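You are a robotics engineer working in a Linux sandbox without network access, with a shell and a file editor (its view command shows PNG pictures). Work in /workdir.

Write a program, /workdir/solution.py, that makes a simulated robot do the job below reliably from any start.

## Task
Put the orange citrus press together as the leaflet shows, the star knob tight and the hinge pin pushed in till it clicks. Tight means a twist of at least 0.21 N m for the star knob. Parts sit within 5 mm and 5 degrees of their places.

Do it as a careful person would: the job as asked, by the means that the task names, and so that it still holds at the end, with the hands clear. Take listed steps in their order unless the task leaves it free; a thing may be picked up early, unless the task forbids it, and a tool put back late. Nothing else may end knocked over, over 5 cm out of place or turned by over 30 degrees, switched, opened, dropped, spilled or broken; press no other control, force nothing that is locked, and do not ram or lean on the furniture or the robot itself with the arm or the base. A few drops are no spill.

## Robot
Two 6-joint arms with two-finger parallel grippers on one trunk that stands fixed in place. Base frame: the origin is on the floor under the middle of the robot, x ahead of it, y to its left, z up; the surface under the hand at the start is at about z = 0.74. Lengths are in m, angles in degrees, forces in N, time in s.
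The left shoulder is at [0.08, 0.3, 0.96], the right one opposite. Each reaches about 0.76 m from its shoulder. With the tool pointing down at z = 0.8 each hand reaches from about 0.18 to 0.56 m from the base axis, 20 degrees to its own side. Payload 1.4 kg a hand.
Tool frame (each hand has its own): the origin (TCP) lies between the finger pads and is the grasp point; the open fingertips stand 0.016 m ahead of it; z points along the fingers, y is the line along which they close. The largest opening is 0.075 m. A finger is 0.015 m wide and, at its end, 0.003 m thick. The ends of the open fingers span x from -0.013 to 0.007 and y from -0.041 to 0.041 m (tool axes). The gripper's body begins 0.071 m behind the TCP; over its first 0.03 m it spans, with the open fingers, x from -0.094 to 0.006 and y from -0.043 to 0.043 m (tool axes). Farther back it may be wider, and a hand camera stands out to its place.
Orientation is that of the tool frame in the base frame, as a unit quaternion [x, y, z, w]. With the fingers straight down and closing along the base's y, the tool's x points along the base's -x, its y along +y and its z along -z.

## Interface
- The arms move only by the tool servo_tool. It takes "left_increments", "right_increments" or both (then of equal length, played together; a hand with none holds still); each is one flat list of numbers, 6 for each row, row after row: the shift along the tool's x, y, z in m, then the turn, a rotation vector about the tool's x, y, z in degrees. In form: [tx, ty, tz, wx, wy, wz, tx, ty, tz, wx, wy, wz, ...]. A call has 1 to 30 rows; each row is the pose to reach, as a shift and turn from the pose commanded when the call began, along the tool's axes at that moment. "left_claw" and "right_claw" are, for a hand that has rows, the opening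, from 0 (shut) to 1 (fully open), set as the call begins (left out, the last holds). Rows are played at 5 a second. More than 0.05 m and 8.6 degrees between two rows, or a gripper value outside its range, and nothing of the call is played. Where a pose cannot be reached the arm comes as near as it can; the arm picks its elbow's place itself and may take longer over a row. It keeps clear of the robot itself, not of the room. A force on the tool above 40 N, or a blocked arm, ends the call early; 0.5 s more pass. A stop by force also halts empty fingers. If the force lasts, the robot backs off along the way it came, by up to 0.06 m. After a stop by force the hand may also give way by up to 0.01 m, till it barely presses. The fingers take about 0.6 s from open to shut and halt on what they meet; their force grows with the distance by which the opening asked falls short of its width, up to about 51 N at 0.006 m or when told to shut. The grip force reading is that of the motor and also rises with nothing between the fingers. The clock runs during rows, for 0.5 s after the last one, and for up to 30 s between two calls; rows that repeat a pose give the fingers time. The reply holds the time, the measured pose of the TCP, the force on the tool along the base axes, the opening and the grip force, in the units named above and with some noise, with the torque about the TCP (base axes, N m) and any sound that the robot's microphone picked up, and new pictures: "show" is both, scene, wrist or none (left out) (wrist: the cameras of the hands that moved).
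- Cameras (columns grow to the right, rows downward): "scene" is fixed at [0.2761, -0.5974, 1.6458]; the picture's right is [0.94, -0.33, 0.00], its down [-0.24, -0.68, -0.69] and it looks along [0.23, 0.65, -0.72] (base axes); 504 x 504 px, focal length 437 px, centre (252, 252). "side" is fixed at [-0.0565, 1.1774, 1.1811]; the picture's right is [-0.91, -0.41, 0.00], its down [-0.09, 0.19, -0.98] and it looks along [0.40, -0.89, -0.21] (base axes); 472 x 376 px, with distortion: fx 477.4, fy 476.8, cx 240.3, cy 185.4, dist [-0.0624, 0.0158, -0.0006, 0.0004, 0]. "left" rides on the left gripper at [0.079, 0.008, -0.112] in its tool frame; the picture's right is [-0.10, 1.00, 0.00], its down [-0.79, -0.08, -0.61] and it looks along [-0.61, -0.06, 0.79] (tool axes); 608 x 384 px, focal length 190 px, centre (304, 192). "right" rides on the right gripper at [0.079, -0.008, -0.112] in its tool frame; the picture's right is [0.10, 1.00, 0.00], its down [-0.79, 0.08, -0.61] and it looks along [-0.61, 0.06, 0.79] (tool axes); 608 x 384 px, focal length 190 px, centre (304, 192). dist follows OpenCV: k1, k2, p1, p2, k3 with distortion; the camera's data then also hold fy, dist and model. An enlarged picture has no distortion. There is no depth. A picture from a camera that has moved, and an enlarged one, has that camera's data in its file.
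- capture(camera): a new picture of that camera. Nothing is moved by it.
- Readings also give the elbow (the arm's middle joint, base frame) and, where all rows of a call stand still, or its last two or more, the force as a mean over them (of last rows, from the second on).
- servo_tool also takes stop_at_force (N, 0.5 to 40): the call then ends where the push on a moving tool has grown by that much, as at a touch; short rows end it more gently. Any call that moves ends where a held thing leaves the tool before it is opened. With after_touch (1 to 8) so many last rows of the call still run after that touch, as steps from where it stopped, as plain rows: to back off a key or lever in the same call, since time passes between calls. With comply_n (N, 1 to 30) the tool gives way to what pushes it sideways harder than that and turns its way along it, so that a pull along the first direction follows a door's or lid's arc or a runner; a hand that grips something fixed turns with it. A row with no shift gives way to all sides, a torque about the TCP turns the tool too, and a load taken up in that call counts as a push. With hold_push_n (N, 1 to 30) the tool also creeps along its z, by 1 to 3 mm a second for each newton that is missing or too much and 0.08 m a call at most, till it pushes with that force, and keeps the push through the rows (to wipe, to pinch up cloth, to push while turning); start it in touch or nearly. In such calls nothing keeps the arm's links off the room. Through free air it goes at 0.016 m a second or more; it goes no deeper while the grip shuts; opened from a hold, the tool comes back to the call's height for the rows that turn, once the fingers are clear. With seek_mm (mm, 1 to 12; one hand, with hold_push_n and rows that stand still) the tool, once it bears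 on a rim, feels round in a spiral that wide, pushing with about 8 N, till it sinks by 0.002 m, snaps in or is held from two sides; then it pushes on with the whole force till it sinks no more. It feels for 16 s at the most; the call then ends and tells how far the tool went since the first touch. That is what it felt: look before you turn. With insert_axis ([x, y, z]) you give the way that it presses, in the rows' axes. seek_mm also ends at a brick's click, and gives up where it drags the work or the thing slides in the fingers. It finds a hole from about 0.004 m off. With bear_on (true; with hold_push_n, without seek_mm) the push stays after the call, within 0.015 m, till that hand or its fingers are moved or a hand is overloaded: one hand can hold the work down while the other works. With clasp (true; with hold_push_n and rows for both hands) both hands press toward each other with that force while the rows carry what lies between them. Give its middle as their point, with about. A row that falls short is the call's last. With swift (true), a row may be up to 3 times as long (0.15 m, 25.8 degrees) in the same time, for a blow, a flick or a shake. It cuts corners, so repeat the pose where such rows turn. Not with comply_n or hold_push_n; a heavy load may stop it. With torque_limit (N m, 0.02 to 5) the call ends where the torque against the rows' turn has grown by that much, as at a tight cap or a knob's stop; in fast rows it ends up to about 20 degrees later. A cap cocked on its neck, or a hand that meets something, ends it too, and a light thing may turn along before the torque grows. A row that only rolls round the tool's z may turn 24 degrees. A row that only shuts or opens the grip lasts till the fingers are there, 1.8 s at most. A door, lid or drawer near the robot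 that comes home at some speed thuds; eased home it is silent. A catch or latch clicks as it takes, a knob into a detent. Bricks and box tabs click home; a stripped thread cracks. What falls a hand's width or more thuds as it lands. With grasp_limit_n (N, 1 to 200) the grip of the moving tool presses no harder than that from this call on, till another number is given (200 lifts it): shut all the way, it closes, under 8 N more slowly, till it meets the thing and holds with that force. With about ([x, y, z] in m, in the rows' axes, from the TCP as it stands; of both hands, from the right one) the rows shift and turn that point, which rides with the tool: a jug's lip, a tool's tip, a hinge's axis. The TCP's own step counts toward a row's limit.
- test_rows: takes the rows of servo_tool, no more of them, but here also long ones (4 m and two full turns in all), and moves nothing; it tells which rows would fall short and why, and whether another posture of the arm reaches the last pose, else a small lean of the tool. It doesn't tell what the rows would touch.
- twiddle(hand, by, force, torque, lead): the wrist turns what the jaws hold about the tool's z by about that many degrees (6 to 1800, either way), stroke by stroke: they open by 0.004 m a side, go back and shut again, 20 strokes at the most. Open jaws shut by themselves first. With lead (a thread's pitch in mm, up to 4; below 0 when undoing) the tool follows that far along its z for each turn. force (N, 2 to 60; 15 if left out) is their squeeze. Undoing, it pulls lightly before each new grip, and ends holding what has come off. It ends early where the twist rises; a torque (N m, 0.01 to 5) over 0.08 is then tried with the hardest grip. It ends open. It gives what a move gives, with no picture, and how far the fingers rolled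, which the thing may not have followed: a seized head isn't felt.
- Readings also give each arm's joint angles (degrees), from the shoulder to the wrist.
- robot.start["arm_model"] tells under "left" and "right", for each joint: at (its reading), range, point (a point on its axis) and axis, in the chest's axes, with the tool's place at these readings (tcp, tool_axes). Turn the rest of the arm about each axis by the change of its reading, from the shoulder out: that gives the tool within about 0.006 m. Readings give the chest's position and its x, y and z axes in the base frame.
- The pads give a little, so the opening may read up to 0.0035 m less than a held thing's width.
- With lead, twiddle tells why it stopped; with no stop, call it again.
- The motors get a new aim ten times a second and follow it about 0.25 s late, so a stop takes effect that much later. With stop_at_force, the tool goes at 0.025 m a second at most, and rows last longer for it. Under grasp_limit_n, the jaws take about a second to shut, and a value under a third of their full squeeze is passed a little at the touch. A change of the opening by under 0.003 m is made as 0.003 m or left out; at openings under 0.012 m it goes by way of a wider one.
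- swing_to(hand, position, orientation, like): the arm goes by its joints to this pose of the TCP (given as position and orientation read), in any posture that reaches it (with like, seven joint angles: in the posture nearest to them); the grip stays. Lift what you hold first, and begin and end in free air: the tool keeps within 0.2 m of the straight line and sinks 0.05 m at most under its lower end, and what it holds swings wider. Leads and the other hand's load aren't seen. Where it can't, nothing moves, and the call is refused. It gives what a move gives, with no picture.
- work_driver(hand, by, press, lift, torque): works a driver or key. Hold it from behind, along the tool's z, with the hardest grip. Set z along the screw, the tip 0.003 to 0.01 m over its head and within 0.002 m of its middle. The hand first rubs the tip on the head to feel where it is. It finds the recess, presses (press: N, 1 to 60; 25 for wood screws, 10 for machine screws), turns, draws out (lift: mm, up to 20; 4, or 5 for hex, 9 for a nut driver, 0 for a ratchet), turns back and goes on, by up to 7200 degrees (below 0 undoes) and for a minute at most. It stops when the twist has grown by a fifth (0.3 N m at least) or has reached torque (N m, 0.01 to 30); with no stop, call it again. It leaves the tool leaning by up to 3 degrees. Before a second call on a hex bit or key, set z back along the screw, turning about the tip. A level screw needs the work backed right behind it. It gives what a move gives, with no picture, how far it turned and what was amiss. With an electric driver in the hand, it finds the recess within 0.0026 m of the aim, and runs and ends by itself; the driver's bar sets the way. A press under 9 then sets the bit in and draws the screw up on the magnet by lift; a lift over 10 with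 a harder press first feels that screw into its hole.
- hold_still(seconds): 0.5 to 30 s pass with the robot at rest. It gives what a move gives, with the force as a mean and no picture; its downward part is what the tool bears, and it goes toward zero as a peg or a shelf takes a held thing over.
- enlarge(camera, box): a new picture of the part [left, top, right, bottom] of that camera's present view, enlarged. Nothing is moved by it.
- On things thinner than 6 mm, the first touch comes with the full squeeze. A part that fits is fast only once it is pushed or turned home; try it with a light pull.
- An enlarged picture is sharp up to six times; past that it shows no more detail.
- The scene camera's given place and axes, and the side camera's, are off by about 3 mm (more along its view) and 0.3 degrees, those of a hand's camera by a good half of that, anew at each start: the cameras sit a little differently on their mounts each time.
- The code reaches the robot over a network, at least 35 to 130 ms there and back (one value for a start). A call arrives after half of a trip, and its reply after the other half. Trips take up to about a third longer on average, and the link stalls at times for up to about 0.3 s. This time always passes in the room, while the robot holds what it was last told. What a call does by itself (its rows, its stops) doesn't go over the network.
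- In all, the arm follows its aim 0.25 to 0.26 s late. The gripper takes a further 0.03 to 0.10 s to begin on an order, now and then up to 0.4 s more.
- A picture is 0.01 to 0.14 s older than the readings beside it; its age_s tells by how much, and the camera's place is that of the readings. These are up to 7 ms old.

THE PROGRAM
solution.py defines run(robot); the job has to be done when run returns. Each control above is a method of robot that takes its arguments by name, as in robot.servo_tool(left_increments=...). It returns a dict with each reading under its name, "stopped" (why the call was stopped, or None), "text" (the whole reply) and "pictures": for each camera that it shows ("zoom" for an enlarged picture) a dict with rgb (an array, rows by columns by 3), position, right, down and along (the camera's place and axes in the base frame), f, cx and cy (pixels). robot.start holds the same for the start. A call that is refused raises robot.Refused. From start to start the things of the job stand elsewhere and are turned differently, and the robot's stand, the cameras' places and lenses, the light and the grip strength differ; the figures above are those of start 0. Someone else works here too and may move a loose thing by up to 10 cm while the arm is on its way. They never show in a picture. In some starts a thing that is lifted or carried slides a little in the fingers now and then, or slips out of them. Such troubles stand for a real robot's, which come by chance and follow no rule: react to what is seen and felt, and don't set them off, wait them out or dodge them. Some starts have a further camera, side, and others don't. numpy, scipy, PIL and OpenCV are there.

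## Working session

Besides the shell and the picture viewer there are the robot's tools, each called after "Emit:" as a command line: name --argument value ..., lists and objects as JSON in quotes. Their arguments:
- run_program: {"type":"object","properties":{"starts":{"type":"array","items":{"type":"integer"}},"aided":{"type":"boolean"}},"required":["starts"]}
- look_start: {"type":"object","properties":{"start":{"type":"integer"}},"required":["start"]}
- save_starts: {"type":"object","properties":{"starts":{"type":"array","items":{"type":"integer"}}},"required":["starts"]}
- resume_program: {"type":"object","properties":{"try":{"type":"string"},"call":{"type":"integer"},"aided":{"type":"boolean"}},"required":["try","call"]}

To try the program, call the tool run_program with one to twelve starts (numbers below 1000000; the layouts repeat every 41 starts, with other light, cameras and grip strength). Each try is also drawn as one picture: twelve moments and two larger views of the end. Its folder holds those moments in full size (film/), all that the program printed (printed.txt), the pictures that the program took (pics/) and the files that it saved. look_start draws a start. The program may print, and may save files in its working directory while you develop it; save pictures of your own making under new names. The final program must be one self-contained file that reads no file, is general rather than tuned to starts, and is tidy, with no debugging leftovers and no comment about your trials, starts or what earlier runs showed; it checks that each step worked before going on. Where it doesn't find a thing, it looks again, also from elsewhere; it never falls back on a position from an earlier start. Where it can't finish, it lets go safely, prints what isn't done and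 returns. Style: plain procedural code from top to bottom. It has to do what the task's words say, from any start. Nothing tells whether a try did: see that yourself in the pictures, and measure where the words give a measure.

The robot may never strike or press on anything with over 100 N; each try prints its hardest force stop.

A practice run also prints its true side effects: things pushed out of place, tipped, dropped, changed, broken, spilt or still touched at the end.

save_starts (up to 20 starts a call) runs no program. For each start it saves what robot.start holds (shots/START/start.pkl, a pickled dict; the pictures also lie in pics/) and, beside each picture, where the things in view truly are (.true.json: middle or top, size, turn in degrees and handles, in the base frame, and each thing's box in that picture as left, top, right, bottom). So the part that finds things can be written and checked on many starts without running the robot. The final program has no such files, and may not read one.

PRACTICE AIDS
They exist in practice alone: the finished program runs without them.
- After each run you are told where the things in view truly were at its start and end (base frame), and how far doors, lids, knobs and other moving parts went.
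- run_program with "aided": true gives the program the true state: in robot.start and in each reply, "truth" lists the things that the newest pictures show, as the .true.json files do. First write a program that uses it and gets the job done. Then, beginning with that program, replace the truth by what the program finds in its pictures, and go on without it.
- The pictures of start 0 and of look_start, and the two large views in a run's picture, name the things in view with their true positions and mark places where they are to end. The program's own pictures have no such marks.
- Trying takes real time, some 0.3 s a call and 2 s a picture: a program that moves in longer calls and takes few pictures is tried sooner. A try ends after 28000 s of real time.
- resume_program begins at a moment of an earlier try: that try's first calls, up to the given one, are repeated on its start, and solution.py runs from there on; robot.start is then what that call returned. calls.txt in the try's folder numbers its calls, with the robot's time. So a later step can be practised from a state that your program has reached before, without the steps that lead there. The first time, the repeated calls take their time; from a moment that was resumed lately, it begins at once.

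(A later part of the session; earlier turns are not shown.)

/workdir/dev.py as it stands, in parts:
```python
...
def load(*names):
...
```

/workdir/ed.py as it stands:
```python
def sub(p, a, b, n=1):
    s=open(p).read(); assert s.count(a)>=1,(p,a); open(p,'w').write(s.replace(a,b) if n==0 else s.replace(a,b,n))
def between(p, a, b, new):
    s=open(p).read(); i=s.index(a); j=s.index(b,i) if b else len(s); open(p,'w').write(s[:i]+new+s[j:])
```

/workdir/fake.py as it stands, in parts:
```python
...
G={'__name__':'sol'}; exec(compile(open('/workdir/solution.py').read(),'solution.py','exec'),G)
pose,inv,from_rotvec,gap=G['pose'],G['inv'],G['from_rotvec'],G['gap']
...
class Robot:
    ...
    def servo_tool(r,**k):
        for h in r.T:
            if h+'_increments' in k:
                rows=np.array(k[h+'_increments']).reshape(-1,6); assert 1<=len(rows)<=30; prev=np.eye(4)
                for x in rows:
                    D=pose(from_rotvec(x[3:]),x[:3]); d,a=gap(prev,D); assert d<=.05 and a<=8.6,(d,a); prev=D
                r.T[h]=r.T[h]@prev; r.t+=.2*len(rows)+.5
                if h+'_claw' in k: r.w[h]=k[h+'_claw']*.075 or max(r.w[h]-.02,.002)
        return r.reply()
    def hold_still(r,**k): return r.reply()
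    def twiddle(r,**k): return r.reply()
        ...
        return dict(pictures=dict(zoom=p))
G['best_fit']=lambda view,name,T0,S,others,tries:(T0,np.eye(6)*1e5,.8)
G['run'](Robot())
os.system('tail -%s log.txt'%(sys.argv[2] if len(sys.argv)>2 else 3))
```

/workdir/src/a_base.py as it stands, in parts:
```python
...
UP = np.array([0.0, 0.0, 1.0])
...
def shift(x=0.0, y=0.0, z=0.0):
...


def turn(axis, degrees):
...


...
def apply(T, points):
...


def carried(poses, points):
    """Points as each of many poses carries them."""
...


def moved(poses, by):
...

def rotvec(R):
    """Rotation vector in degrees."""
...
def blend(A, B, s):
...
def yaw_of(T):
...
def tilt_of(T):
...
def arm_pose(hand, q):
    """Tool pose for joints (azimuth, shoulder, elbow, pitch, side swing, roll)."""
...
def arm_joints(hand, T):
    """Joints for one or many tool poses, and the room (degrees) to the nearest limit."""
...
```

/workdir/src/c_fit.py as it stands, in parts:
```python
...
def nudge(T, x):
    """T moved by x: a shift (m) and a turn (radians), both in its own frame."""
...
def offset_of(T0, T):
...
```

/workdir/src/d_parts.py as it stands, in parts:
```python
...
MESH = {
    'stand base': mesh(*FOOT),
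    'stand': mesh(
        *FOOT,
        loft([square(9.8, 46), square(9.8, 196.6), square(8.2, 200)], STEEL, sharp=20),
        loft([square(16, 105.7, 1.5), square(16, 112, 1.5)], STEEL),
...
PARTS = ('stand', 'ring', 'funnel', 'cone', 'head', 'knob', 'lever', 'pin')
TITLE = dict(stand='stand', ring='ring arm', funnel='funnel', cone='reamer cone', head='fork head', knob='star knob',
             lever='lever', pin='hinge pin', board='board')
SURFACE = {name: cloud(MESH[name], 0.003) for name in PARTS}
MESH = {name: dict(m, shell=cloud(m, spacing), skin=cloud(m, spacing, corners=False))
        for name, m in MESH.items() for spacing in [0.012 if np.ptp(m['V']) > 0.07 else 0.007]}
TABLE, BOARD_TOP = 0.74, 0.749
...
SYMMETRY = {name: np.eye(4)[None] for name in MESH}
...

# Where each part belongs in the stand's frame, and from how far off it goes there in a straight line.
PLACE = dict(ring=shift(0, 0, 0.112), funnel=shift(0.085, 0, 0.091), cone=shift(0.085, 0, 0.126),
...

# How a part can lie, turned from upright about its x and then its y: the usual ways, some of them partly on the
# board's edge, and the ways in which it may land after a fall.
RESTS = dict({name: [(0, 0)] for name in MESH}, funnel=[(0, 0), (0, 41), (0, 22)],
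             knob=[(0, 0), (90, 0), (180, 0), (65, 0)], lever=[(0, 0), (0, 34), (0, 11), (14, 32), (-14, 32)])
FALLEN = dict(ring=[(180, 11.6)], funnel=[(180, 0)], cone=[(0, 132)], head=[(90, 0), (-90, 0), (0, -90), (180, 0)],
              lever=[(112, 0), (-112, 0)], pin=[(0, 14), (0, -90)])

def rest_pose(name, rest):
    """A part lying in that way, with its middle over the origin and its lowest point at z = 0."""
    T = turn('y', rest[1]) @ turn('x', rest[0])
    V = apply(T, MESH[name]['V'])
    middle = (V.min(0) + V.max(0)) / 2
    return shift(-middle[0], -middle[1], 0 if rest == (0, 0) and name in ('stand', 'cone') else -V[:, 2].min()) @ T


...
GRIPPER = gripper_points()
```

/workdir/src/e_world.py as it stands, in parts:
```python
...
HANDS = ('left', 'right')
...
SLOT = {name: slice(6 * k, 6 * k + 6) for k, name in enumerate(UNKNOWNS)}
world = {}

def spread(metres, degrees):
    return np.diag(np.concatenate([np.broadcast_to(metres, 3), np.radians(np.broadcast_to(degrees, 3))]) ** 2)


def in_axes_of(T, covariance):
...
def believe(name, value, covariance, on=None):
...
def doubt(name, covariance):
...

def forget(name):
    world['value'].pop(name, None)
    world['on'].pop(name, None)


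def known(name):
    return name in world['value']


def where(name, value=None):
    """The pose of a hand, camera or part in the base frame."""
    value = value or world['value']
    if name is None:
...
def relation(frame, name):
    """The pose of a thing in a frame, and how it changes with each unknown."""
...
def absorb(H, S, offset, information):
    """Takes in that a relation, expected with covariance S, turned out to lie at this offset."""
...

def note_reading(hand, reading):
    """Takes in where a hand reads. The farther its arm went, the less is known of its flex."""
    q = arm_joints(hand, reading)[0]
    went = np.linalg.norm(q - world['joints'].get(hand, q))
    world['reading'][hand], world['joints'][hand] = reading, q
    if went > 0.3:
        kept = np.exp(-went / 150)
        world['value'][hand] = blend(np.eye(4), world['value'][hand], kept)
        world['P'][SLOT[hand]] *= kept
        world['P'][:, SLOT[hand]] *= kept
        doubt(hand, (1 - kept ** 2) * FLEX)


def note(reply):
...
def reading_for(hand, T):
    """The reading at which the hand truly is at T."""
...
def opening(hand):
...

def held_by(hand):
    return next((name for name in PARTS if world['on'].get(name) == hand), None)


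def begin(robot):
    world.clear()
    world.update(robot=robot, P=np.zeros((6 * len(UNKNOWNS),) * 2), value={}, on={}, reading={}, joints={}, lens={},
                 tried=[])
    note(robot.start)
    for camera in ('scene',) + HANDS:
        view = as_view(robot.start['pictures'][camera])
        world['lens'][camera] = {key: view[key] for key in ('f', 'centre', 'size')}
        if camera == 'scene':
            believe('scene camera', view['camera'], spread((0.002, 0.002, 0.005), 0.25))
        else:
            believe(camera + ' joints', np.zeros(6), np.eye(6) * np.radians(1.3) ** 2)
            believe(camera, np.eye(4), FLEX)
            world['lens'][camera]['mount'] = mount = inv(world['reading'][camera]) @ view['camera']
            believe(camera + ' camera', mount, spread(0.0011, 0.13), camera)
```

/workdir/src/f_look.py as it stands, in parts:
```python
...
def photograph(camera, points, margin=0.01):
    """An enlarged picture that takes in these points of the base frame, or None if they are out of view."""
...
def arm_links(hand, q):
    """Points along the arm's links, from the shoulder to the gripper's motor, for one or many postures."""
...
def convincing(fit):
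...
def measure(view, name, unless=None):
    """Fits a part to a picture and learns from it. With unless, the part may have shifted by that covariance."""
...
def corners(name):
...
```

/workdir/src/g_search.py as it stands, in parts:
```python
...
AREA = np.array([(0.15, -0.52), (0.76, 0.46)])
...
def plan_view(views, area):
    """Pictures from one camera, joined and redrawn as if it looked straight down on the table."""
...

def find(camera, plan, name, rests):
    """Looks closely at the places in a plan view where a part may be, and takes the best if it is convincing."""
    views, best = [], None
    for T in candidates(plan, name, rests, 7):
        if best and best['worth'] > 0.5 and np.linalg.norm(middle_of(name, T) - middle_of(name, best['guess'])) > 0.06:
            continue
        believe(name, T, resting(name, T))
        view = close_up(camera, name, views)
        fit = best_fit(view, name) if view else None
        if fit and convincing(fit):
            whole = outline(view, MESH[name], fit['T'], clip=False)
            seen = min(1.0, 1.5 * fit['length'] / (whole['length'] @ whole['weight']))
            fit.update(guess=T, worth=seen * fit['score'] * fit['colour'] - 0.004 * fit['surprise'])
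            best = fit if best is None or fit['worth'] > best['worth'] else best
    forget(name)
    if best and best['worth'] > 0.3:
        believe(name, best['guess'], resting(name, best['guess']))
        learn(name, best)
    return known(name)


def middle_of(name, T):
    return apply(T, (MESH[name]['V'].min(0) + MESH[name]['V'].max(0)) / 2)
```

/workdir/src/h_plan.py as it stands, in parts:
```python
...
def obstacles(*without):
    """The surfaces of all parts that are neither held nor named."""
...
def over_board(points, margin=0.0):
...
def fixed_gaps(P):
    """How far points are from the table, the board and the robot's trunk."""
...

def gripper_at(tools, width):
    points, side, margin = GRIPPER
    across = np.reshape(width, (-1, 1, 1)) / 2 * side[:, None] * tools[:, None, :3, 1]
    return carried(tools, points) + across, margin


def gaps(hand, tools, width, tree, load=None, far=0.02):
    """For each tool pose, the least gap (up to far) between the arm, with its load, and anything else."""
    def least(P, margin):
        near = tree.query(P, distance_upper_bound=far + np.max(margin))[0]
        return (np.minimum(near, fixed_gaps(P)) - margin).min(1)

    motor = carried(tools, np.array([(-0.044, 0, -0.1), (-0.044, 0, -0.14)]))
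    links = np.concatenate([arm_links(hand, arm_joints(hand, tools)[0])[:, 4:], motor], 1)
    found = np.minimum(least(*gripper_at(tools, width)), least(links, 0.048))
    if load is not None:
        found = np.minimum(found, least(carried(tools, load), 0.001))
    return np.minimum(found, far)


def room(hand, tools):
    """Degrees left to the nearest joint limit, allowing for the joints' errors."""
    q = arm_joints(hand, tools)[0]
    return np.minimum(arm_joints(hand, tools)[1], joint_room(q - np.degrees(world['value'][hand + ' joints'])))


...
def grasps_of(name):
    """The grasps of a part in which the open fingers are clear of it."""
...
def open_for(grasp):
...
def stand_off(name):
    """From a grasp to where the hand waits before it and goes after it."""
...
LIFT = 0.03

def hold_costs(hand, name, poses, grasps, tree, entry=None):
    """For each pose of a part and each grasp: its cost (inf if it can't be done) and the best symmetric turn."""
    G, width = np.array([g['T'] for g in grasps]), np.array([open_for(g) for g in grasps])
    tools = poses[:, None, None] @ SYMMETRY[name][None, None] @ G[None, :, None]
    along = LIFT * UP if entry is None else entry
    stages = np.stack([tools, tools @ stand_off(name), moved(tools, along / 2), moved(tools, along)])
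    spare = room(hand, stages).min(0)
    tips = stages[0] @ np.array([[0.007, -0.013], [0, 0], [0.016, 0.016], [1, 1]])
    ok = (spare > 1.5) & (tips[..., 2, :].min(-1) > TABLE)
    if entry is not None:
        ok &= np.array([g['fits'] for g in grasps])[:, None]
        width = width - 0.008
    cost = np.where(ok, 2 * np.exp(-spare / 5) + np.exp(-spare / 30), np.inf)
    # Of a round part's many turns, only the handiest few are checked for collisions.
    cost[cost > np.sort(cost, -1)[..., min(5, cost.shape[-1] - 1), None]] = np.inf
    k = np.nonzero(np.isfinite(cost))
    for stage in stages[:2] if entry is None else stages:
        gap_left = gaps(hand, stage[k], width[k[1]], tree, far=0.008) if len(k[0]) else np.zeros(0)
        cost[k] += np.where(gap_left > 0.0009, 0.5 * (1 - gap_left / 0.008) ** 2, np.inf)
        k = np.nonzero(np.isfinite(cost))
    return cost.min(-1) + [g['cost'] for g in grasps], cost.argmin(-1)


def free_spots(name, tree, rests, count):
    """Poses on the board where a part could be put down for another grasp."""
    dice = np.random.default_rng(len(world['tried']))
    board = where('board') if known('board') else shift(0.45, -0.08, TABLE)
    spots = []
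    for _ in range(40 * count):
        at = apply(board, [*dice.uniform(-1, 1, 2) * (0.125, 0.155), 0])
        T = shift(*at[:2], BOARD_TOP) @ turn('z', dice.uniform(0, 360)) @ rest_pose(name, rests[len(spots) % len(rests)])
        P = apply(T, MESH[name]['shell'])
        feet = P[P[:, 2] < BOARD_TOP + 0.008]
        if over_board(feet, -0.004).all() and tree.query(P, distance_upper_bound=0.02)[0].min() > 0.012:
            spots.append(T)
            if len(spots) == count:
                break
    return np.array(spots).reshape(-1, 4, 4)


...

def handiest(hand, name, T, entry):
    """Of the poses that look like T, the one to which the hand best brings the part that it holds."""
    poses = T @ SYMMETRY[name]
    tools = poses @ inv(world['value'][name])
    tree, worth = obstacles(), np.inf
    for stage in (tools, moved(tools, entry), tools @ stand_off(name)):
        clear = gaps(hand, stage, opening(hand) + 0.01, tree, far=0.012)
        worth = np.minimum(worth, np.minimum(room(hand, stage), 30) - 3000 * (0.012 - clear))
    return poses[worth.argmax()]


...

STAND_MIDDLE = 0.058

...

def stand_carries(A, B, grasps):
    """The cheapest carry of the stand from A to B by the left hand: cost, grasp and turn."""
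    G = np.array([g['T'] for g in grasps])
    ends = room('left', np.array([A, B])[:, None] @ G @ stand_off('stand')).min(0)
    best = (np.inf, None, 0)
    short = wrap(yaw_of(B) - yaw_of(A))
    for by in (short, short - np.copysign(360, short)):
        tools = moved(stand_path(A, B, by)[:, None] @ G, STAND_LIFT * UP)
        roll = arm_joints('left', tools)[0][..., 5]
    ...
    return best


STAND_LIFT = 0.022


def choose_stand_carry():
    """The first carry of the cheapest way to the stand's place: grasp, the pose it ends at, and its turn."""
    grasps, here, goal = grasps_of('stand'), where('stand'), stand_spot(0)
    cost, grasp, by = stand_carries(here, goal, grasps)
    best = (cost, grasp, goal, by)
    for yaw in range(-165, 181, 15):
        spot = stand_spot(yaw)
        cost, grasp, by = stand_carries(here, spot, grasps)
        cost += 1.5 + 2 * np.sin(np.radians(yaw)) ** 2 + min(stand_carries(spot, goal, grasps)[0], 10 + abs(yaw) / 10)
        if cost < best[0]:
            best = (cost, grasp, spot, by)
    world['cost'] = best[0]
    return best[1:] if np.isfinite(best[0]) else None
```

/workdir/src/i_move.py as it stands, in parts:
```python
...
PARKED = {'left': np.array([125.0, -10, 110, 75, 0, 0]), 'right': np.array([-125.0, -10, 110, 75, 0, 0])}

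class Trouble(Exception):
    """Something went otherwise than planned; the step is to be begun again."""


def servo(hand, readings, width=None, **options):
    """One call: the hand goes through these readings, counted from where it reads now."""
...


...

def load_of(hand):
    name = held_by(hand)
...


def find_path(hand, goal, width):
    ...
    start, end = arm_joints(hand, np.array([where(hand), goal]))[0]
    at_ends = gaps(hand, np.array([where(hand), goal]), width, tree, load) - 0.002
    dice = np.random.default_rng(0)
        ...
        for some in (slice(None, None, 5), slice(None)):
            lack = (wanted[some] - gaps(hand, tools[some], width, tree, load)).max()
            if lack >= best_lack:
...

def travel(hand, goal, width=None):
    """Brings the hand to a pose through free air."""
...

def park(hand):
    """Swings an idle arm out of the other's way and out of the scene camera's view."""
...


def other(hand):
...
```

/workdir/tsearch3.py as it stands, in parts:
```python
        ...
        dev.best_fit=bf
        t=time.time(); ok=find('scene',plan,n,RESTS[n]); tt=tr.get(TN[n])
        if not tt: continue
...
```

View /tmp/m.png

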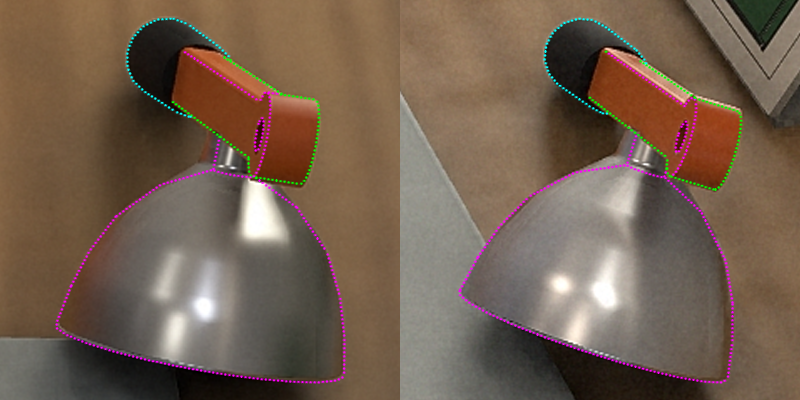

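```bash
cd /workdir; python3 - <<'EOF'
from ed import *
# ---- parts
between('src/d_parts.py',"# Where each part belongs","# How a part can lie",'''# Where each part belongs in the stand's frame, and the part that it goes onto.
PLACE = dict(stand=np.eye(4), ring=shift(0, 0, 0.112), funnel=shift(0.085, 0, 0.091), cone=shift(0.085, 0, 0.126),
             head=shift(0, 0, 0.172), knob=shift(0, 0, 0.208), lever=shift(0.03, 0, 0.1933),
             pin=shift(0.03, -0.0146, 0.1933) @ turn('z', 90))
MATE = dict(ring='stand', funnel='ring', cone='funnel', head='stand', knob='stand', lever='head', pin='head')

# How far from its place a part's straight way in begins, and how far from it the close fit begins.
ENTRY = dict(ring=0.113, funnel=0.04, cone=0.022, head=0.053, knob=0.017, lever=0.043, pin=0.042)
MOUTH = dict(ring=0.088, funnel=0.02, cone=0.014, head=0.028, knob=0.012, lever=0.021, pin=0.037)

''')
# ---- world
sub('src/e_world.py','''def note_reading(hand''','''def insist(name, point, height, within):
    """Takes in that a point of a part is at this height."""
    T, H = relation(None, name)
    S = H @ world['P'] @ H.T
    g = np.concatenate([T[2, :3], np.cross(point, T[2, :3])])
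    absorb(H, S, S @ g * (height - apply(T, point)[2]) / (g @ S @ g + within ** 2), np.outer(g, g) / within ** 2)


def relabel(name, turned):
    """Describes a part by another of the poses that look the same."""
    R = np.kron(np.eye(2), turned[:3, :3])
    world['value'][name] = world['value'][name] @ turned
    world['P'][SLOT[name]] = R.T @ world['P'][SLOT[name]]
    world['P'][:, SLOT[name]] = world['P'][:, SLOT[name]] @ R


def note_reading(hand''')
sub('src/e_world.py',"reading={}, joints={}, lens={},\n                 tried=[])","reading={}, joints={}, lens={},\n                 aim={}, tried=[], far=AREA[1, 0])")
sub('src/e_world.py','''def forget(name):
    world['value'].pop(name, None)
    world['on'].pop(name, None)


def known(name):
    return name in world['value']
''','''def forget(name):
    world['value'].pop(name, None)
    world['on'].pop(name, None)


def known(name):
    return name in world['value'] and (world['on'][name] != 'stand' or known('stand'))


def loose_parts():
    return [name for name in PARTS[1:] if known(name) and world['on'][name] is None]
''')
sub('src/e_world.py',"def held_by(hand)",'''def place_of(name):
    """Where a part belongs now, in the base frame."""
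    return where(MATE[name]) @ inv(PLACE[MATE[name]]) @ PLACE[name]


def way_out(name):
    return -where('head')[:3, 1] if name == 'pin' else where('stand')[:3, 2]


def held_by(hand)''')
sub('src/g_search.py',"""        learn(name, best)
""","""        learn(name, best)
        if name not in ('stand', 'board'):
            rest_on_floor(name)
""")
sub('src/g_search.py',"def middle_of",'''def rest_on_floor(name):
    P = apply(where(name), SURFACE[name])
    floor = np.where(over_board(P, -0.003), BOARD_TOP, TABLE)
    k = (P[:, 2] - floor).argmin()
    insist(name, SURFACE[name][k], floor[k], 0.002)


def middle_of''')
sub('src/g_search.py',"def find(camera, plan, name, rests):","def find(camera, plan, name, rests, least):")
sub('src/g_search.py',"best['worth'] > 0.3:","best['worth'] > least:")
sub('src/g_search.py',"best['worth'] > 0.5 and","best['worth'] > least + 0.15 and")
sub('tsearch3.py',"RESTS[n])","RESTS[n],.3)")
# ---- plan
sub('src/h_plan.py','''def gripper_at(''','''def clutter_height(P):
    """How high things that are not looked at may stand around the board and the stand's strip of table."""
    if not known('board') or not known('stand'):
        return np.where(P[..., 0] > 0.2, 0.97, TABLE)
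    x, y = P[..., 0], P[..., 1] - where('board')[1, 3]
    height = np.where((y < -0.21) | (y > 0.39), 0.78, TABLE)
    height = np.where((y > 0.48) & (x > 0.2), 0.95, height)
    return np.maximum(height, TABLE + np.minimum(2 * (x - world['far']), 0.3))


def gripper_at(''')
between('src/h_plan.py',"def gaps(","def room(",'''def gaps(hand, tools, width, tree, load=None, far=0.02, passing=False):
    """For each tool pose, the least gap (up to far) between the arm, with its load, and anything else.

    The fingers keep off unseen clutter only in passing."""
    def least(P, margin, wary):
        near = np.minimum(tree.query(P, distance_upper_bound=far + np.max(margin))[0], fixed_gaps(P))
        return (np.minimum(near, np.where(wary, P[..., 2] - clutter_height(P), far + 1)) - margin).min(1)

    motor = carried(tools, np.array([(-0.044, 0, -0.1), (-0.044, 0, -0.14)]))
    links = np.concatenate([arm_links(hand, arm_joints(hand, tools)[0])[:, 4:], motor], 1)
    found = np.minimum(least(*gripper_at(tools, width), passing | (GRIPPER[1] == 0)), least(links, 0.048, True))
    if load is not None:
        found = np.minimum(found, least(carried(tools, load), 0.001, passing))
    return np.minimum(found, far)


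''')
between('src/h_plan.py',"def free_spots(","def handiest(",'''def free_spots(name, rests, count):
    """Poses on the board where a part could be put down, clear of the others and of the stand's way."""
    dice, tree = np.random.default_rng(len(world['tried'])), obstacles(name)
    spots = []
    for _ in range(40 * count):
        at = apply(where('board'), [*dice.uniform(-1, 1, 2) * (0.125, 0.155), 0])
        T = shift(*at[:2], BOARD_TOP) @ turn('z', dice.uniform(0, 360)) @ rest_pose(name, rests[len(spots) % len(rests)])
        P = apply(T, MESH[name]['shell'])
        feet = P[P[:, 2] < BOARD_TOP + 0.008]
        if over_board(feet, -0.004).all() and tree.query(P, distance_upper_bound=0.02)[0].min() > 0.012:
            spots.append(T)
            if len(spots) == count:
                break
    return np.array(spots).reshape(-1, 4, 4)


def choose_carry(name, aside=False):
    """The first carry of the cheapest way to a part's place, or only aside onto the board.

    Gives the hand, the grasp and the spot to put it down, which is None if it goes straight to its place."""
    grasps, tree = grasps_of(name), obstacles(name)

    def costs(poses, entry=None):
        found = [hold_costs(hand, name, poses, grasps, tree, entry) for hand in HANDS]
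        return np.hstack([f[0] for f in found]), np.hstack([f[1] for f in found])

    first, turns = costs(where(name)[None])
    last = np.zeros_like(first) if aside else costs(place_of(name)[None], ENTRY[name] * way_out(name))[0]
    for tried_name, tried_hand, T in world['tried']:
        if tried_name == name:
            like = [np.exp(-gap(T, g['T'])[1] / 20 - gap(T, g['T'])[0] / 0.03) for g in grasps]
            first[0].reshape(2, -1)[HANDS.index(tried_hand)] += 0.7 * np.array(like)
    total, spots = (first + last)[0] + (np.inf if aside else 0), [None] * first.shape[1]
    for rests, count in (([(0, 0)], 50), (STEADY[name], 90)):
        if total.min() < 5 or (count > 50 and np.isfinite(total.min())):
            break
        between = free_spots(name, rests, count)
        if not len(between):
            continue
        there = costs(between)[0]
        onward = (there + last).min(1)
        onward = np.minimum(onward, np.array([((there + row).min(1) + onward).min() for row in there]) + 2.5)
        ways = first + there + onward[:, None] + 2
        better = ways.min(0) < total
        spots = [between[ways[:, k].argmin()] if better[k] else spots[k] for k in range(len(total))]
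        total = np.minimum(total, ways.min(0))
    k = total.argmin()
    if not np.isfinite(total[k]):
        raise Trouble('no hand can take the ' + TITLE[name] + ' and bring it on')
    relabel(name, SYMMETRY[name][turns[0, k]])
    return HANDS[k // len(grasps)], grasps[k % len(grasps)], spots[k]


def holding_costs(hand, name, poses, entry=None):
    """What it costs the hand to bring the part that it holds to each of these poses."""
    grasp = dict(T=inv(world['value'][name]), width=opening(hand), fits=True, cost=0.0)
    return hold_costs(hand, name, poses, [grasp], obstacles(), entry, least_gap=-0.001, least_room=0)[0][:, 0]


''')
sub('src/h_plan.py',"def hold_costs(hand, name, poses, grasps, tree, entry=None):","def hold_costs(hand, name, poses, grasps, tree, entry=None, least_gap=0.0009, least_room=1.5):")
sub('src/h_plan.py',"ok = (spare > 1.5)","ok = (spare > least_room)")
sub('src/h_plan.py',"gap_left > 0.0009","gap_left > least_gap")
between('src/h_plan.py',"STAND_MIDDLE = 0.058","def stand_carries(",'''STAND_MIDDLE, STAND_BESIDE, STAND_LIFT = 0.058, 0.285, 0.016


def stand_spot(yaw):
    """The stand at that yaw, beside the board with room to turn, and as near to the robot as the board is."""
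    board = where('board')
    x = np.clip(apply(board, [-0.15, 0.09, 0])[0], 0.295, 0.34) + STAND_MIDDLE
    y = (STAND_BESIDE - apply(inv(board), [x, 0, TABLE])[1]) / board[1, 1]
    return shift(x, y, TABLE) @ turn('z', yaw) @ shift(-STAND_MIDDLE)


def stand_path(A, B, by):
    """Upright poses from A to B: across to B's distance from the board, then along it, turning by that angle."""
    a, b = apply(A, [STAND_MIDDLE, 0, 0]), apply(B, [STAND_MIDDLE, 0, 0])
    across = where('board')[:3, 1]
    via = a + across * (across @ (b - a))
    stages = [(a, 0)] + [(via + s * (b - via), s * by) for s in np.linspace(0, 1, 13)]
    return np.array([shift(*p[:2], TABLE) @ turn('z', yaw_of(A) + angle) @ shift(-STAND_MIDDLE) for p, angle in stages])


''')
between('src/h_plan.py',"STAND_LIFT = 0.022",None,'''def choose_stand_carry():
    """The first carry of the cheapest way to the stand's place: its grasp and the poses that the stand goes through."""
    grasps, here, goal = grasps_of('stand'), where('stand'), stand_spot(0)
    best = (*stand_carries(here, goal, grasps), goal)
    for yaw in range(-165, 181, 15):
        spot = stand_spot(yaw)
        cost, grasp, by = stand_carries(here, spot, grasps)
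        cost += 1.5 + min(stand_carries(spot, goal, grasps)[0], 10 + abs(yaw) / 10)
        if cost < best[0]:
            best = (cost, grasp, by, spot)
    if not np.isfinite(best[0]):
        raise Trouble('the stand is out of reach')
    return best[1], stand_path(here, best[3], best[2])
''')
sub('src/d_parts.py',"def rest_pose","""# The ways in which a part can be put down for another grasp.
STEADY = dict(ring=[(0, 0), (180, 11.6)], funnel=[(0, 0), (0, 41)], cone=[(0, 0)], head=[(0, 0), (90, 0), (-90, 0)],
              knob=[(0, 0), (90, 0)], lever=[(0, 0), (0, 34)], pin=[(0, 0)])


def rest_pose""")
sub('src/d_parts.py',"\n\n\n# The ways in which a part can be put","\n# The ways in which a part can be put")
# ---- move
s=open('src/i_move.py').read(); i=s.index('class Trouble'); j=s.index('def servo')
open('src/i_move.py','w').write(s[:i]+s[j:])
sub('src/e_world.py',"def spread(",s[i:j]+"def spread(")
between('src/i_move.py',"def servo(","def load_of(",'''def servo(hand, readings, width=None, onward=False, **options):
    """One call: the hand goes through these readings, counted from where it reads now.

    With onward they count from where it was last sent instead, so that a push or a load is not made up for."""
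    steps = inv(world['aim' if onward else 'reading'][hand]) @ np.array(readings)
    options[hand + '_increments'] = [float(v) for D in steps for v in (*D[:3, 3], *rotvec(D))]
    if width is not None:
        options[hand + '_claw'] = float(np.clip(width / 0.075, 0, 1))
    reply = note(world['robot'].servo_tool(**options))
    world['aim'][hand] = world['reading'][hand] if reply['stopped'] else readings[-1]
    world['heard'] += 'click' in reply['text']
    return reply


def follow(hand, path, pace=1.0, width=None, onward=False, **options):
    """Goes through a list of true poses, easing in and out. At pace 1 a row is 35 mm or 7 degrees at most.

    Tells whether it got to the end without a stop."""
    path = [world['aim' if onward else 'reading'][hand]] + [reading_for(hand, T) for T in path]
    along = np.cumsum([0] + [max(np.array(gap(A, B)) / (0.035, 7)) / pace + 1e-9 for A, B in zip(path, path[1:])])
    count = int(np.ceil(along[-1] + min(2, along[-1])))
    marks = np.cumsum(np.minimum(1, np.minimum(np.arange(1, count + 1), np.arange(count, 0, -1)) / 2.5))
    marks = np.interp(marks / marks[-1] * along[-1], along, np.arange(len(path)))
    rows = [blend(path[k], path[k + 1], s - k) for s in marks for k in [min(int(s), len(path) - 2)]]
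    for k, some in enumerate(np.array_split(rows, (len(rows) + 29) // 30)):
        if servo(hand, some, width, onward or k > 0, **options)['stopped']:
            return False
    return True


def glide(hand, T, pace=0.4, width=None, **options):
    return follow(hand, [blend(where(hand), T, s) for s in (0.25, 0.5, 0.75, 1)], pace, width, **options)


def settle(hand, T, within=0.0008, times=4):
    """Corrects the hand's pose, since the soft joints come to rest a little off."""
    for _ in range(times):
        distance, angle = gap(where(hand), T)
        if distance < within and angle < 800 * within:
            break
        glide(hand, blend(where(hand), T, 1 if distance > 0.003 else 0.75), 0.3)


def relax(hand):
    """Sends the hand to where it is, so that it stops pushing."""
    follow(hand, [where(hand)], 0.2, onward=True)


def grip(hand, width):
    for _ in range(2):
        servo(hand, [world['aim'][hand]] * 3, width, onward=True)
        if width == 0 or abs(opening(hand) - width) < 0.004:
            break
    return opening(hand)


''')
sub('src/e_world.py',"aim={}, tried=[]","aim={}, heard=0, tried=[]")
sub('src/e_world.py',"    note(robot.start)\n","    note(robot.start)\n    world['aim'].update(world['reading'])\n")
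sub('src/i_move.py',"width, tree, load) - 0.002","width, tree, load, passing=True) - 0.002")
sub('src/i_move.py',"width, tree, load)).max()","width, tree, load, passing=True)).max()")
sub('src/i_move.py',"def park(hand):",'''def rise(hand, by):
    """Goes up by that much, or as far as the arm reaches."""
    poses = moved([where(hand)] * 9, np.linspace(0, by, 9)[:, None] * UP)
    spare = room(hand, poses)
    glide(hand, poses[np.cumprod(spare > min(spare[0], 1.0) - 1).sum() - 1])


def park(hand):''')
EOF
cat > src/j_steps.py <<'EOF'


# ---------------------------------------------------------------- finding everything

SEARCH_ORDER = ('board', 'stand', 'ring', 'lever', 'head', 'funnel', 'cone', 'pin', 'knob')


def missing():
    return [name for name in SEARCH_ORDER if name not in world['value']]


def look_for_missing(camera, views, fallen=False):
    plan = plan_view(views, AREA)
    for name in missing():
        if not find(camera, plan, name, RESTS[name], 0.3) and fallen and name in FALLEN:
            find(camera, plan, name, FALLEN[name], 0.45)


def survey(wanted):
    """Finds what is not known: from the scene camera with the arms out of the way, then from the hands' cameras."""
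    for hand in HANDS:
        park(hand)
    wide = photograph('scene', [(x, y, z) for x in AREA[:, 0] for y in AREA[:, 1] for z in (TABLE, 0.8)], 0)
    if not known('board'):
        find('scene', plan_view([wide], AREA), 'board', RESTS['board'], 0.3)
    near = photograph('scene', corners('board'), 0.07) if known('board') else None
    look_for_missing('scene', [view for view in (wide, near) if view], fallen=True)
    for hand, azimuth in (('left', -35), ('right', 35), ('left', 0), ('right', 0)):
        if set(missing()) & {'board', 'stand', wanted} and not held_by(hand):
            travel(hand, arm_pose(hand, np.array([azimuth, 5, 75, 75, 0, 0])))
            look_for_missing(hand, [enlarged(hand, [0, 0, *map(int, world['lens'][hand]['size'])])], fallen=True)
            park(hand)
    for name in ('board', 'stand', wanted):
        if not known(name):
            raise Trouble('the ' + TITLE[name] + ' is nowhere to be seen')
    reach = max(corners(name)[:, 0].max() for name in ['board', 'stand'] + loose_parts()) + 0.03
    world['far'] = max(reach, world['far'] if world['tried'] else 0)


# ---------------------------------------------------------------- taking and putting down

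SLIDE = spread((0.003, 0.001, 0.003), (2, 7, 2))


def lying(name, T):
    """How surely a part that was put down at T lies there."""
    if name == 'stand':
        return in_axes_of(T, spread((0.005, 0.005, 0.0004), (0.12, 0.12, 3)))
    return in_axes_of(T, spread((0.004, 0.004, 0.002), (3, 3, 6)))


def lose(name):
    forget(name)
    raise Trouble('the ' + TITLE[name] + ' is not where it was')


def look_at(hand, name, unless=None):
    return measure(photograph(hand, corners(name), 0.015), name, unless)


def measure_held(view, name):
    """Measures how a part sits in the fingers."""
    slide = in_axes_of(world['value'][name], SLIDE)
    doubt(name, slide / 50)
    return measure(view, name, slide) or measure(view, name, 6 * slide)


def check_held(hand, name):
    if not measure_held(photograph(hand, corners(name), 0.02), name):
        raise Trouble('the ' + TITLE[name] + ' is not in the fingers as it was')


def take(hand, name, grasp):
    """Looks at a part from close by and shuts the fingers on it."""
    park(other(hand))
    travel(hand, where(name) @ grasp['T'] @ stand_off(name), open_for(grasp))
    for _ in range(3):
        if not look_at(hand, name, lying(name, where(name))):
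            lose(name)
        waiting = where(name) @ grasp['T'] @ stand_off(name)
        if gap(where(hand), waiting)[0] < 0.004 and gap(where(hand), waiting)[1] < 3:
            break
        glide(hand, waiting)
    world['tried'].append((name, hand, grasp['T']))
    tool = where(name) @ grasp['T']
    if not glide(hand, tool @ blend(np.eye(4), stand_off(name), 0.1), 0.35, stop_at_force=20):
        glide(hand, tool @ stand_off(name))
        lose(name)
    settle(hand, tool, 0.001, 3)
    # The jaws centre the part and square it up; along the fingers it stays as it was met.
    off = offset_of(grasp['T'], inv(where(name)) @ where(hand)) * (1, 0, 1, 0, 1, 0)
    if abs(grip(hand, 0) - grasp['width'] + 0.001) > 0.006:
        grip(hand, open_for(grasp))
        glide(hand, tool @ stand_off(name))
        lose(name)
    seat = inv(nudge(grasp['T'], off))
    believe(name, seat, in_axes_of(seat, spread((0.0012, 0.0008, 0.0012), (1, 2, 1.5))), hand)


def let_go(hand):
    relax(hand)
    grip(hand, min(opening(hand) + 0.012, 0.075))


def put_down(hand, name, spot):
    """Puts a part on the board."""
    spot = handiest(hand, name, spot, LIFT * UP)
    travel(hand, moved(spot, LIFT * UP) @ inv(world['value'][name]))
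    measure_held(photograph(hand, corners(name), 0.02), name)
    settle(hand, moved(spot, 0.012 * UP) @ inv(world['value'][name]), 0.002, 2)
    glide(hand, spot @ inv(world['value'][name]), 0.15, stop_at_force=12)
    let_go(hand)
    believe(name, spot, lying(name, spot))
    glide(hand, where(hand) @ stand_off(name))
    if not look_at(hand, name, lying(name, spot)):
        lose(name)


def put_aside(hand, name):
    """Puts a part down wherever the hand can, as it holds it."""
    spots = free_spots(name, STEADY[name], 120)
    costs = holding_costs(hand, name, spots) + [tilt_of(T) / 30 for T in spots]
    if not np.isfinite(costs).any():
        raise Trouble('there is no room to put the ' + TITLE[name] + ' down')
    put_down(hand, name, spots[costs.argmin()])


def move_stand():
    """Slides the stand to where the left arm can work straight above it, raising only the column's end."""
    grasp, path = choose_stand_carry()
    swept = cKDTree(carried(path, MESH['stand base']['shell']).reshape(-1, 3))
    for name in loose_parts():
        if swept.query(corners(name))[0].min() < 0.008 and not over_board(corners(name), 0.01).all():
            return carry(name, aside=True)
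    take('left', 'stand', grasp)
    by = np.unwrap([yaw_of(where('stand'))] + [yaw_of(T) for T in path], period=360)
    tools = stand_path(where('stand'), path[-1], by[-1] - by[0]) @ inv(world['value']['stand'])
    if follow('left', moved(tools[:1], STAND_LIFT * UP), 0.15, onward=True):
        follow('left', moved(tools, STAND_LIFT * UP), 0.45, onward=True)
    follow('left', [moved(world['aim']['left'] @ inv(world['reading']['left']) @ where('left'), -STAND_LIFT * UP)], 0.1, onward=True)
    spot = shift(*where('stand')[:2, 3], TABLE) @ turn('z', yaw_of(where('stand')))
    relax('left')
    grip('left', open_for(grasp))
    believe('stand', spot, lying('stand', spot))
    glide('left', spot @ grasp['T'] @ stand_off('stand'))
    if not look_at('left', 'stand', 2 * lying('stand', spot)):
        lose('stand')


def stand_is_handy():
    distance, angle = gap(where('stand'), stand_spot(0))
    return distance < 0.02 and angle < 10


# ---------------------------------------------------------------- fitting

NEARBY = dict(ring=['stand'], funnel=['ring', 'stand'], cone=['ring', 'funnel'], head=['ring', 'stand'],
              knob=['head'], lever=['head'], pin=['head'])


def off_place(name):
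    """How far a part is from its place: out along its way in, to the side, and the angle."""
    T = place_of(name)
    out = (where(name) - T)[:3, 3] @ way_out(name)
    angle = min(gap(where(name), T @ turned)[1] for turned in SYMMETRY[name])
    if name in ('funnel', 'cone', 'knob', 'pin'):
        axis = 0 if name == 'pin' else 2
        angle = np.degrees(np.arccos(min(where(name)[:3, axis] @ T[:3, axis], 1)))
    return out, np.linalg.norm((where(name) - T)[:3, 3] - out * way_out(name)), angle


def is_seated(name):
    if world['on'].get(name) != 'stand':
        return False
    out, aside, angle = off_place(name)
    return np.hypot(out, aside) < 0.004 and angle < 4.5


def look_at_fit(hand, name):
    """Measures a held part and the parts of the press that it is to meet, in one picture."""
    near = apply(place_of(name), MESH[name]['shell'])
    near = near[np.linalg.norm(near - place_of(name)[:3, 3], axis=1) < 0.1]
    view = photograph(hand, np.vstack([near, moved(place_of(name), 0)[None, :3, 3], corners(name)]), 0.025)
    if not measure_held(view, name):
        raise Trouble('the ' + TITLE[name] + ' is not in the fingers as it was')
    if not any([measure(view, part) for part in NEARBY[name]]):
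        doubt('stand', lying('stand', where('stand')))
        if not any([measure(view, part) for part in NEARBY[name]]):
            lose('stand')


def tool_for(name, turned, out):
    """The tool pose at which the held part is so far out from its place."""
    return moved(place_of(name) @ turned, out * way_out(name)) @ inv(world['value'][name])


def line_up(hand, name, turned, out):
    for _ in range(4):
        look_at_fit(hand, name)
        distance, angle = gap(where(hand), tool_for(name, turned, out))
        settle(hand, tool_for(name, turned, out))
        if distance < 0.002 and angle < 1:
            break


def wiggle_in(hand, name, turned, start, end, radius):
    """Goes in along a helix, so that a part that lands on an edge finds its way."""
    across = np.cross(way_out(name), where('stand')[:3, 0]), where('stand')[:3, 0]
    rows = []
    for s in np.linspace(0, 1, 31)[1:]:
        sway = radius * min(1, 4 * s, 6 * (1 - s)) * (np.sin(8 * np.pi * s) * across[0] + 0.6 * np.cos(6 * np.pi * s) * across[1])
        rows.append(reading_for(hand, moved(tool_for(name, turned, start + s * (end - start)), sway)))
    servo(hand, rows, stop_at_force=16)


def bring(hand, name):
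    """Brings a held part to the mouth of its fit. Gives the symmetric turn at which it is to go in."""
    turned = inv(place_of(name)) @ handiest(hand, name, place_of(name), ENTRY[name] * way_out(name))
    travel(hand, tool_for(name, turned, ENTRY[name] + 0.006))
    if ENTRY[name] - MOUTH[name] > 0.01:
        line_up(hand, name, turned, ENTRY[name])
    glide(hand, tool_for(name, turned, MOUTH[name] + 0.004), 0.2, stop_at_force=12)
    line_up(hand, name, turned, MOUTH[name] + 0.003)
    return turned


def slide_in(hand, name, turned, end):
    """Puts a held part in through the mouth of its fit, to so far from its place."""
    for radius in (0.0015 * (name == 'lever'), 0.002, 0.003, 0.002):
        if radius:
            wiggle_in(hand, name, turned, MOUTH[name] + 0.002, MOUTH[name] - 0.009, radius)
        else:
            glide(hand, tool_for(name, turned, MOUTH[name] - 0.009), 0.08, stop_at_force=14)
        look_at_fit(hand, name)
        if off_place(name)[0] < MOUTH[name] - 0.005:
            glide(hand, tool_for(name, turned, end - 0.001), 0.12, stop_at_force=14)
            look_at_fit(hand, name)
            if off_place(name)[0] < end + 0.004:
                return
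        relax(hand)
        glide(hand, moved(where(hand), (MOUTH[name] + 0.004 - off_place(name)[0]) * way_out(name)), 0.2)
        line_up(hand, name, turned, MOUTH[name] + 0.003)
    glide(hand, tool_for(name, turned, ENTRY[name] + 0.006), 0.2)
    raise Trouble('the ' + TITLE[name] + ' does not go in')


def leave(hand, name, turned, out=0.0):
    """Lets go of a part in the press and looks at how it sits."""
    let_go(hand)
    believe(name, inv(where('stand')) @ moved(place_of(name) @ turned, out * way_out(name)), spread(0.001, 1.5), 'stand')
    glide(hand, where(hand) @ stand_off(name))
    view = photograph(hand, corners(name), 0.025)
    for part in NEARBY[name]:
        measure(view, part)
    measure(view, name, spread(0.004, 6))


def screw_on(hand, turned):
    """Sets the knob on the stud and turns it down."""
    glide(hand, tool_for('knob', turned, MOUTH['knob'] - 0.004), 0.06, stop_at_force=8)
    for _ in range(4):
        reply = note(world['robot'].twiddle(hand=hand, by=900, force=15, torque=0.35, lead=1.25))
        log(reply['text'], off_place('knob'))
        world['aim'][hand] = world['reading'][hand]
        if reply['stopped']:
            break
    leave(hand, 'knob', turned)


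def carry(name, aside=False):
    """Takes a part and fits it, or brings it to a spot from which it can be fitted."""
    hand, grasp, spot = choose_carry(name, aside)
    take(hand, name, grasp)
    glide(hand, moved(where(hand), LIFT * UP))
    check_held(hand, name)
    if spot is not None:
        return put_down(hand, name, spot)
    if not np.isfinite(holding_costs(hand, name, place_of(name)[None], ENTRY[name] * way_out(name))[0]):
        return put_aside(hand, name)
    turned = bring(hand, name)
    if name == 'knob':
        return screw_on(hand, turned)
    slide_in(hand, name, turned, 0.003 if name == 'pin' else 0)
    if name == 'pin':
        glide(hand, tool_for(name, turned, -0.012), 0.05, stop_at_force=20)
        log(world['reply']['text']); look_at_fit(hand, name); log(off_place(name))
    leave(hand, name, turned)


# ---------------------------------------------------------------- the job

def recover():
    """After trouble: gets the hands up and empty."""
    for hand in HANDS:
        if abs(world['joints'][hand][0] - PARKED[hand][0]) > 10:
            rise(hand, 0.06)


def next_step():
    """Does the next thing that is to be done. Tells whether there was one."""
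    name = next((name for name in PARTS[1:] if world['on'].get(name) != 'stand'), None)
    if name is None:
        return False
    if set(missing()) & {'board', 'stand', name}:
        survey(name)
    elif any(map(held_by, HANDS)):
        hand = next(hand for hand in HANDS if held_by(hand))
        put_aside(hand, held_by(hand))
    elif name == 'ring' and not stand_is_handy():
        move_stand()
    else:
        carry(name)
    return True


def run(robot):
    begin(robot)
    for hand in HANDS:
        rise(hand, 1.01 - where(hand)[2, 3])
    troubles = 0
    for _ in range(60):
        try:
            if not next_step():
                break
        except Trouble as trouble:
            log('TROUBLE', trouble)
            troubles += 1
            if troubles > 7:
                break
            recover()
    for hand in HANDS:
        park(hand)
EOF
cat > src/y_debug.py <<'EOF'


# ================================================================ debug only
import time, pickle, traceback, copy, os
np.set_printoptions(precision=1, suppress=True, linewidth=220)
LOGF = open('log.txt', 'w', buffering=1)
DBG = dict(n=0, calls=0, truth={}, last=None)
TN = dict(ring='ring arm', head='fork head', lever='press lever', pin='hinge pin', knob='star knob', cone='reamer cone', funnel='juice funnel', stand='citrus press stand', board='parts board')
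def log(*a): print(*a, file=LOGF)
def _centre(n):
    V = MESH[n]['V']; lo = V.min(0)
    if n in ('stand', 'cone'): lo[2] = 0
    return (V.max(0) + lo) / 2
def _err(n):
    t = DBG['truth'].get(TN.get(n))
    if t is None or not known(n): return ''
    return 'err %s' % (1000 * (apply(where(n), _centre(n)) - t['centre']))
def _state(): return copy.deepcopy({k: v for k, v in world.items() if k not in ('robot', 'reply')} | dict(reply={k: v for k, v in world['reply'].items() if k not in ('pictures', 'truth')}))
class _Spy:
    def __init__(s, robot):
        s.robot, s.start, s.Refused = robot, robot.start, robot.Refused
        s.got(robot.start)
    def got(s, reply):
        tr = reply.get('truth')
        if tr: DBG['truth'].update({t['name']: t for t in tr})
        for k in reply:
            if k not in DBG.setdefault('keys', set(reply)) and k not in ('pictures', 'truth') and not any(w in k for w in ('joints allow', 'mean force', 'times; it has', 'enlarged')): log('   EXTRA', k, reply[k])
        return reply
    def __getattr__(s, name):
        def call(**k):
            DBG['calls'] += 1
            return s.got(getattr(s.robot, name)(**k))
        return call
_begin = begin
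def begin(robot): _begin(_Spy(robot))
_servo = servo
def servo(hand, readings, width=None, onward=False, **options):
    r = _servo(hand, readings, width, onward, **options)
    D = world['reading'][hand]; B = readings[-1]
    log('  #%d s %s n%d %s%s%s off %s %.1f F%s w%.1f %s' % (DBG['calls'], hand[0], len(readings), 'on ' * onward, '' if width is None else 'w=%.0f ' % (1000 * width), ' '.join(map(str, options.values())),
        1000 * (D - B)[:3, 3], gap(D, B)[1], np.round(r[hand + '_wrist_force']).astype(int), 1000 * opening(hand), r['stopped'] or ''))
    return r
_enlarged = enlarged
def enlarged(camera, box):
    v = _enlarged(camera, box); v['id'] = DBG['calls']
    cv2.imwrite('v%03d.jpg' % v['id'], v['rgb'][..., ::-1], [1, 97])
    return v
_best_fit = best_fit
def best_fit(view, name, slack=0.0):
    t = time.process_time(); DBG['n'] += 1
    with open('fits.pkl', 'ab') as f: pickle.dump((DBG['n'], {k: view[k] for k in ('f', 'centre', 'size', 'camera', 'frame', 'id')}, name, slack, _state()), f)
    fit = _best_fit(view, name, slack); fit['n'] = DBG['n']; fit['T_'] = fit['T']
    log('  m%d #%d %s %s%s %s sc%.2f ev%.0f su%.0f co%.2f len%.0f d%s%s %.1fs' % (DBG['n'], view['id'], view['frame'][0], name, '~' * (np.sum(slack) > 0), 'ok' if convincing(fit) else 'NO', fit['score'], fit['evidence'], fit['surprise'], fit['colour'], 1000 * fit['length'], 1000 * fit['offset'][:3], np.degrees(fit['offset'][3:]), time.process_time() - t))
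    return fit
_learn = learn
def learn(name, fit):
    _learn(name, fit)
    log('    learn m%d %s %s' % (fit['n'], _err(name), 'off %.1f %.1f %.1f' % tuple(np.array(off_place(name)) * (1000, 1000, 1)) if name in MATE and known(MATE[name]) and known('stand') and np.linalg.norm((where(name) - place_of(name))[:3, 3]) < 0.13 else ''))
def _traced(name):
    f = globals()[name]
    def g(*a, **k):
        short = [x if isinstance(x, str) else ('lean%.0f w%.0f' % (np.degrees(np.arccos(-x['T'][2, 2])), 1000 * x['width']) if isinstance(x, dict) and 'T' in x else '%.4g' % x if isinstance(x, float) else '.') for x in a]
        log('%s(%s) #%d' % (name, ' '.join(short), DBG['calls'])); t = time.process_time()
        if name == 'next_step':
            with open('steps.pkl', 'ab') as h: pickle.dump((DBG['calls'], _state()), h)
        r = f(*a, **k)
        if name.startswith(('choose', 'find')) and time.process_time() - t > 3: log('   cpu %.1fs' % (time.process_time() - t))
        return r
    globals()[name] = g
for _n in 'next_step take put_down put_aside move_stand line_up bring slide_in wiggle_in leave find survey screw_on click_pin recover'.split():
    if _n in globals(): _traced(_n)
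_run = run
def run(robot):
    t = time.time()
    try: _run(robot)
    except Exception:
        log(traceback.format_exc()); print(traceback.format_exc()[-200:])
    log('END calls', DBG['calls'], 'real %.0fs cpu %.0fs' % (time.time() - t, time.process_time()), 'fitted', [n for n in PARTS if world['on'].get(n) == 'stand'])
EOF
./mk.sh y_debug.py
python3 - <<'EOF'
from ed import *
between('fake.py',"G['best_fit']=","G['run']",'''TRUE=pickle.load(open('/workdir/truth.pkl','rb'))[s]
def bf(view,name,slack=0.):
    T,H=G['relation'](view['frame'],name)
    return dict(T=T,H=H,S=H@G['world']['P']@H.T+np.eye(6)*1e-8+slack,offset=np.zeros(6),information=np.eye(6)*1e5,score=.8,length=.3,surprise=0,slack=slack,evidence=30,colour=1)
G['_best_fit']=bf
_take=G['take']
def take(h,n,g): Robot.W=g['width']; return _take(h,n,g)
G['take']=take
''')
sub('fake.py',"max(r.w[h]-.02,.002)","Robot.W")
sub('fake.py',"return r.reply()\n    def enlarge","return dict(r.reply(),stopped='tight')\n    def enlarge")
EOF
time python3 fake.py 6 12
```

```text
1944 ../solution.py
    ~~~~^^^^^^^^^^^^^^^^^^^^^^^^^^^^^^^^^^^^^^^^^^^^^^^^^^^^^^^^^^^^^^^^
  File "solution.py", line 1932, in g
    r = f(*a, **k)
  File "solution.py", line 1084, in find
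    fit = best_fit(view, name) if view else None
          ~~~~~~~~^^^^^^^^^^^^
  File "solution.py", line 1919, in best_fit
    log('  m%d #%d %s %s%s %s sc%.2f ev%.0f su%.0f co%.2f len%.0f d%s%s %.1fs' % (DBG['n'], view['id'], view['frame'][0], name, '~' * (np.sum(slack) > 0), 'ok' if convincing(fit) else 'NO', fit['score'], fit['evidence'], fit['surprise'], fit['colour'], 1000 * fit['length'], 1000 * fit['offset'][:3], np.degrees(fit['offset'][3:]), time.process_time() - t))
                                                                                                                                ~~~~^~~~~~~~~~~~~~~~~~~~~
TypeError: can't multiply sequence by non-int of type 'numpy.bool'

END calls 6 real 1s cpu 2s fitted []
                                                                                                           ~~~~^~~~~~~~~~~~~~~~~~~~~
TypeError: can't multiply sequence by non-int of type 'numpy.bool'

real	0m1.454s
user	0m1.425s
sys	0m0.160s
```

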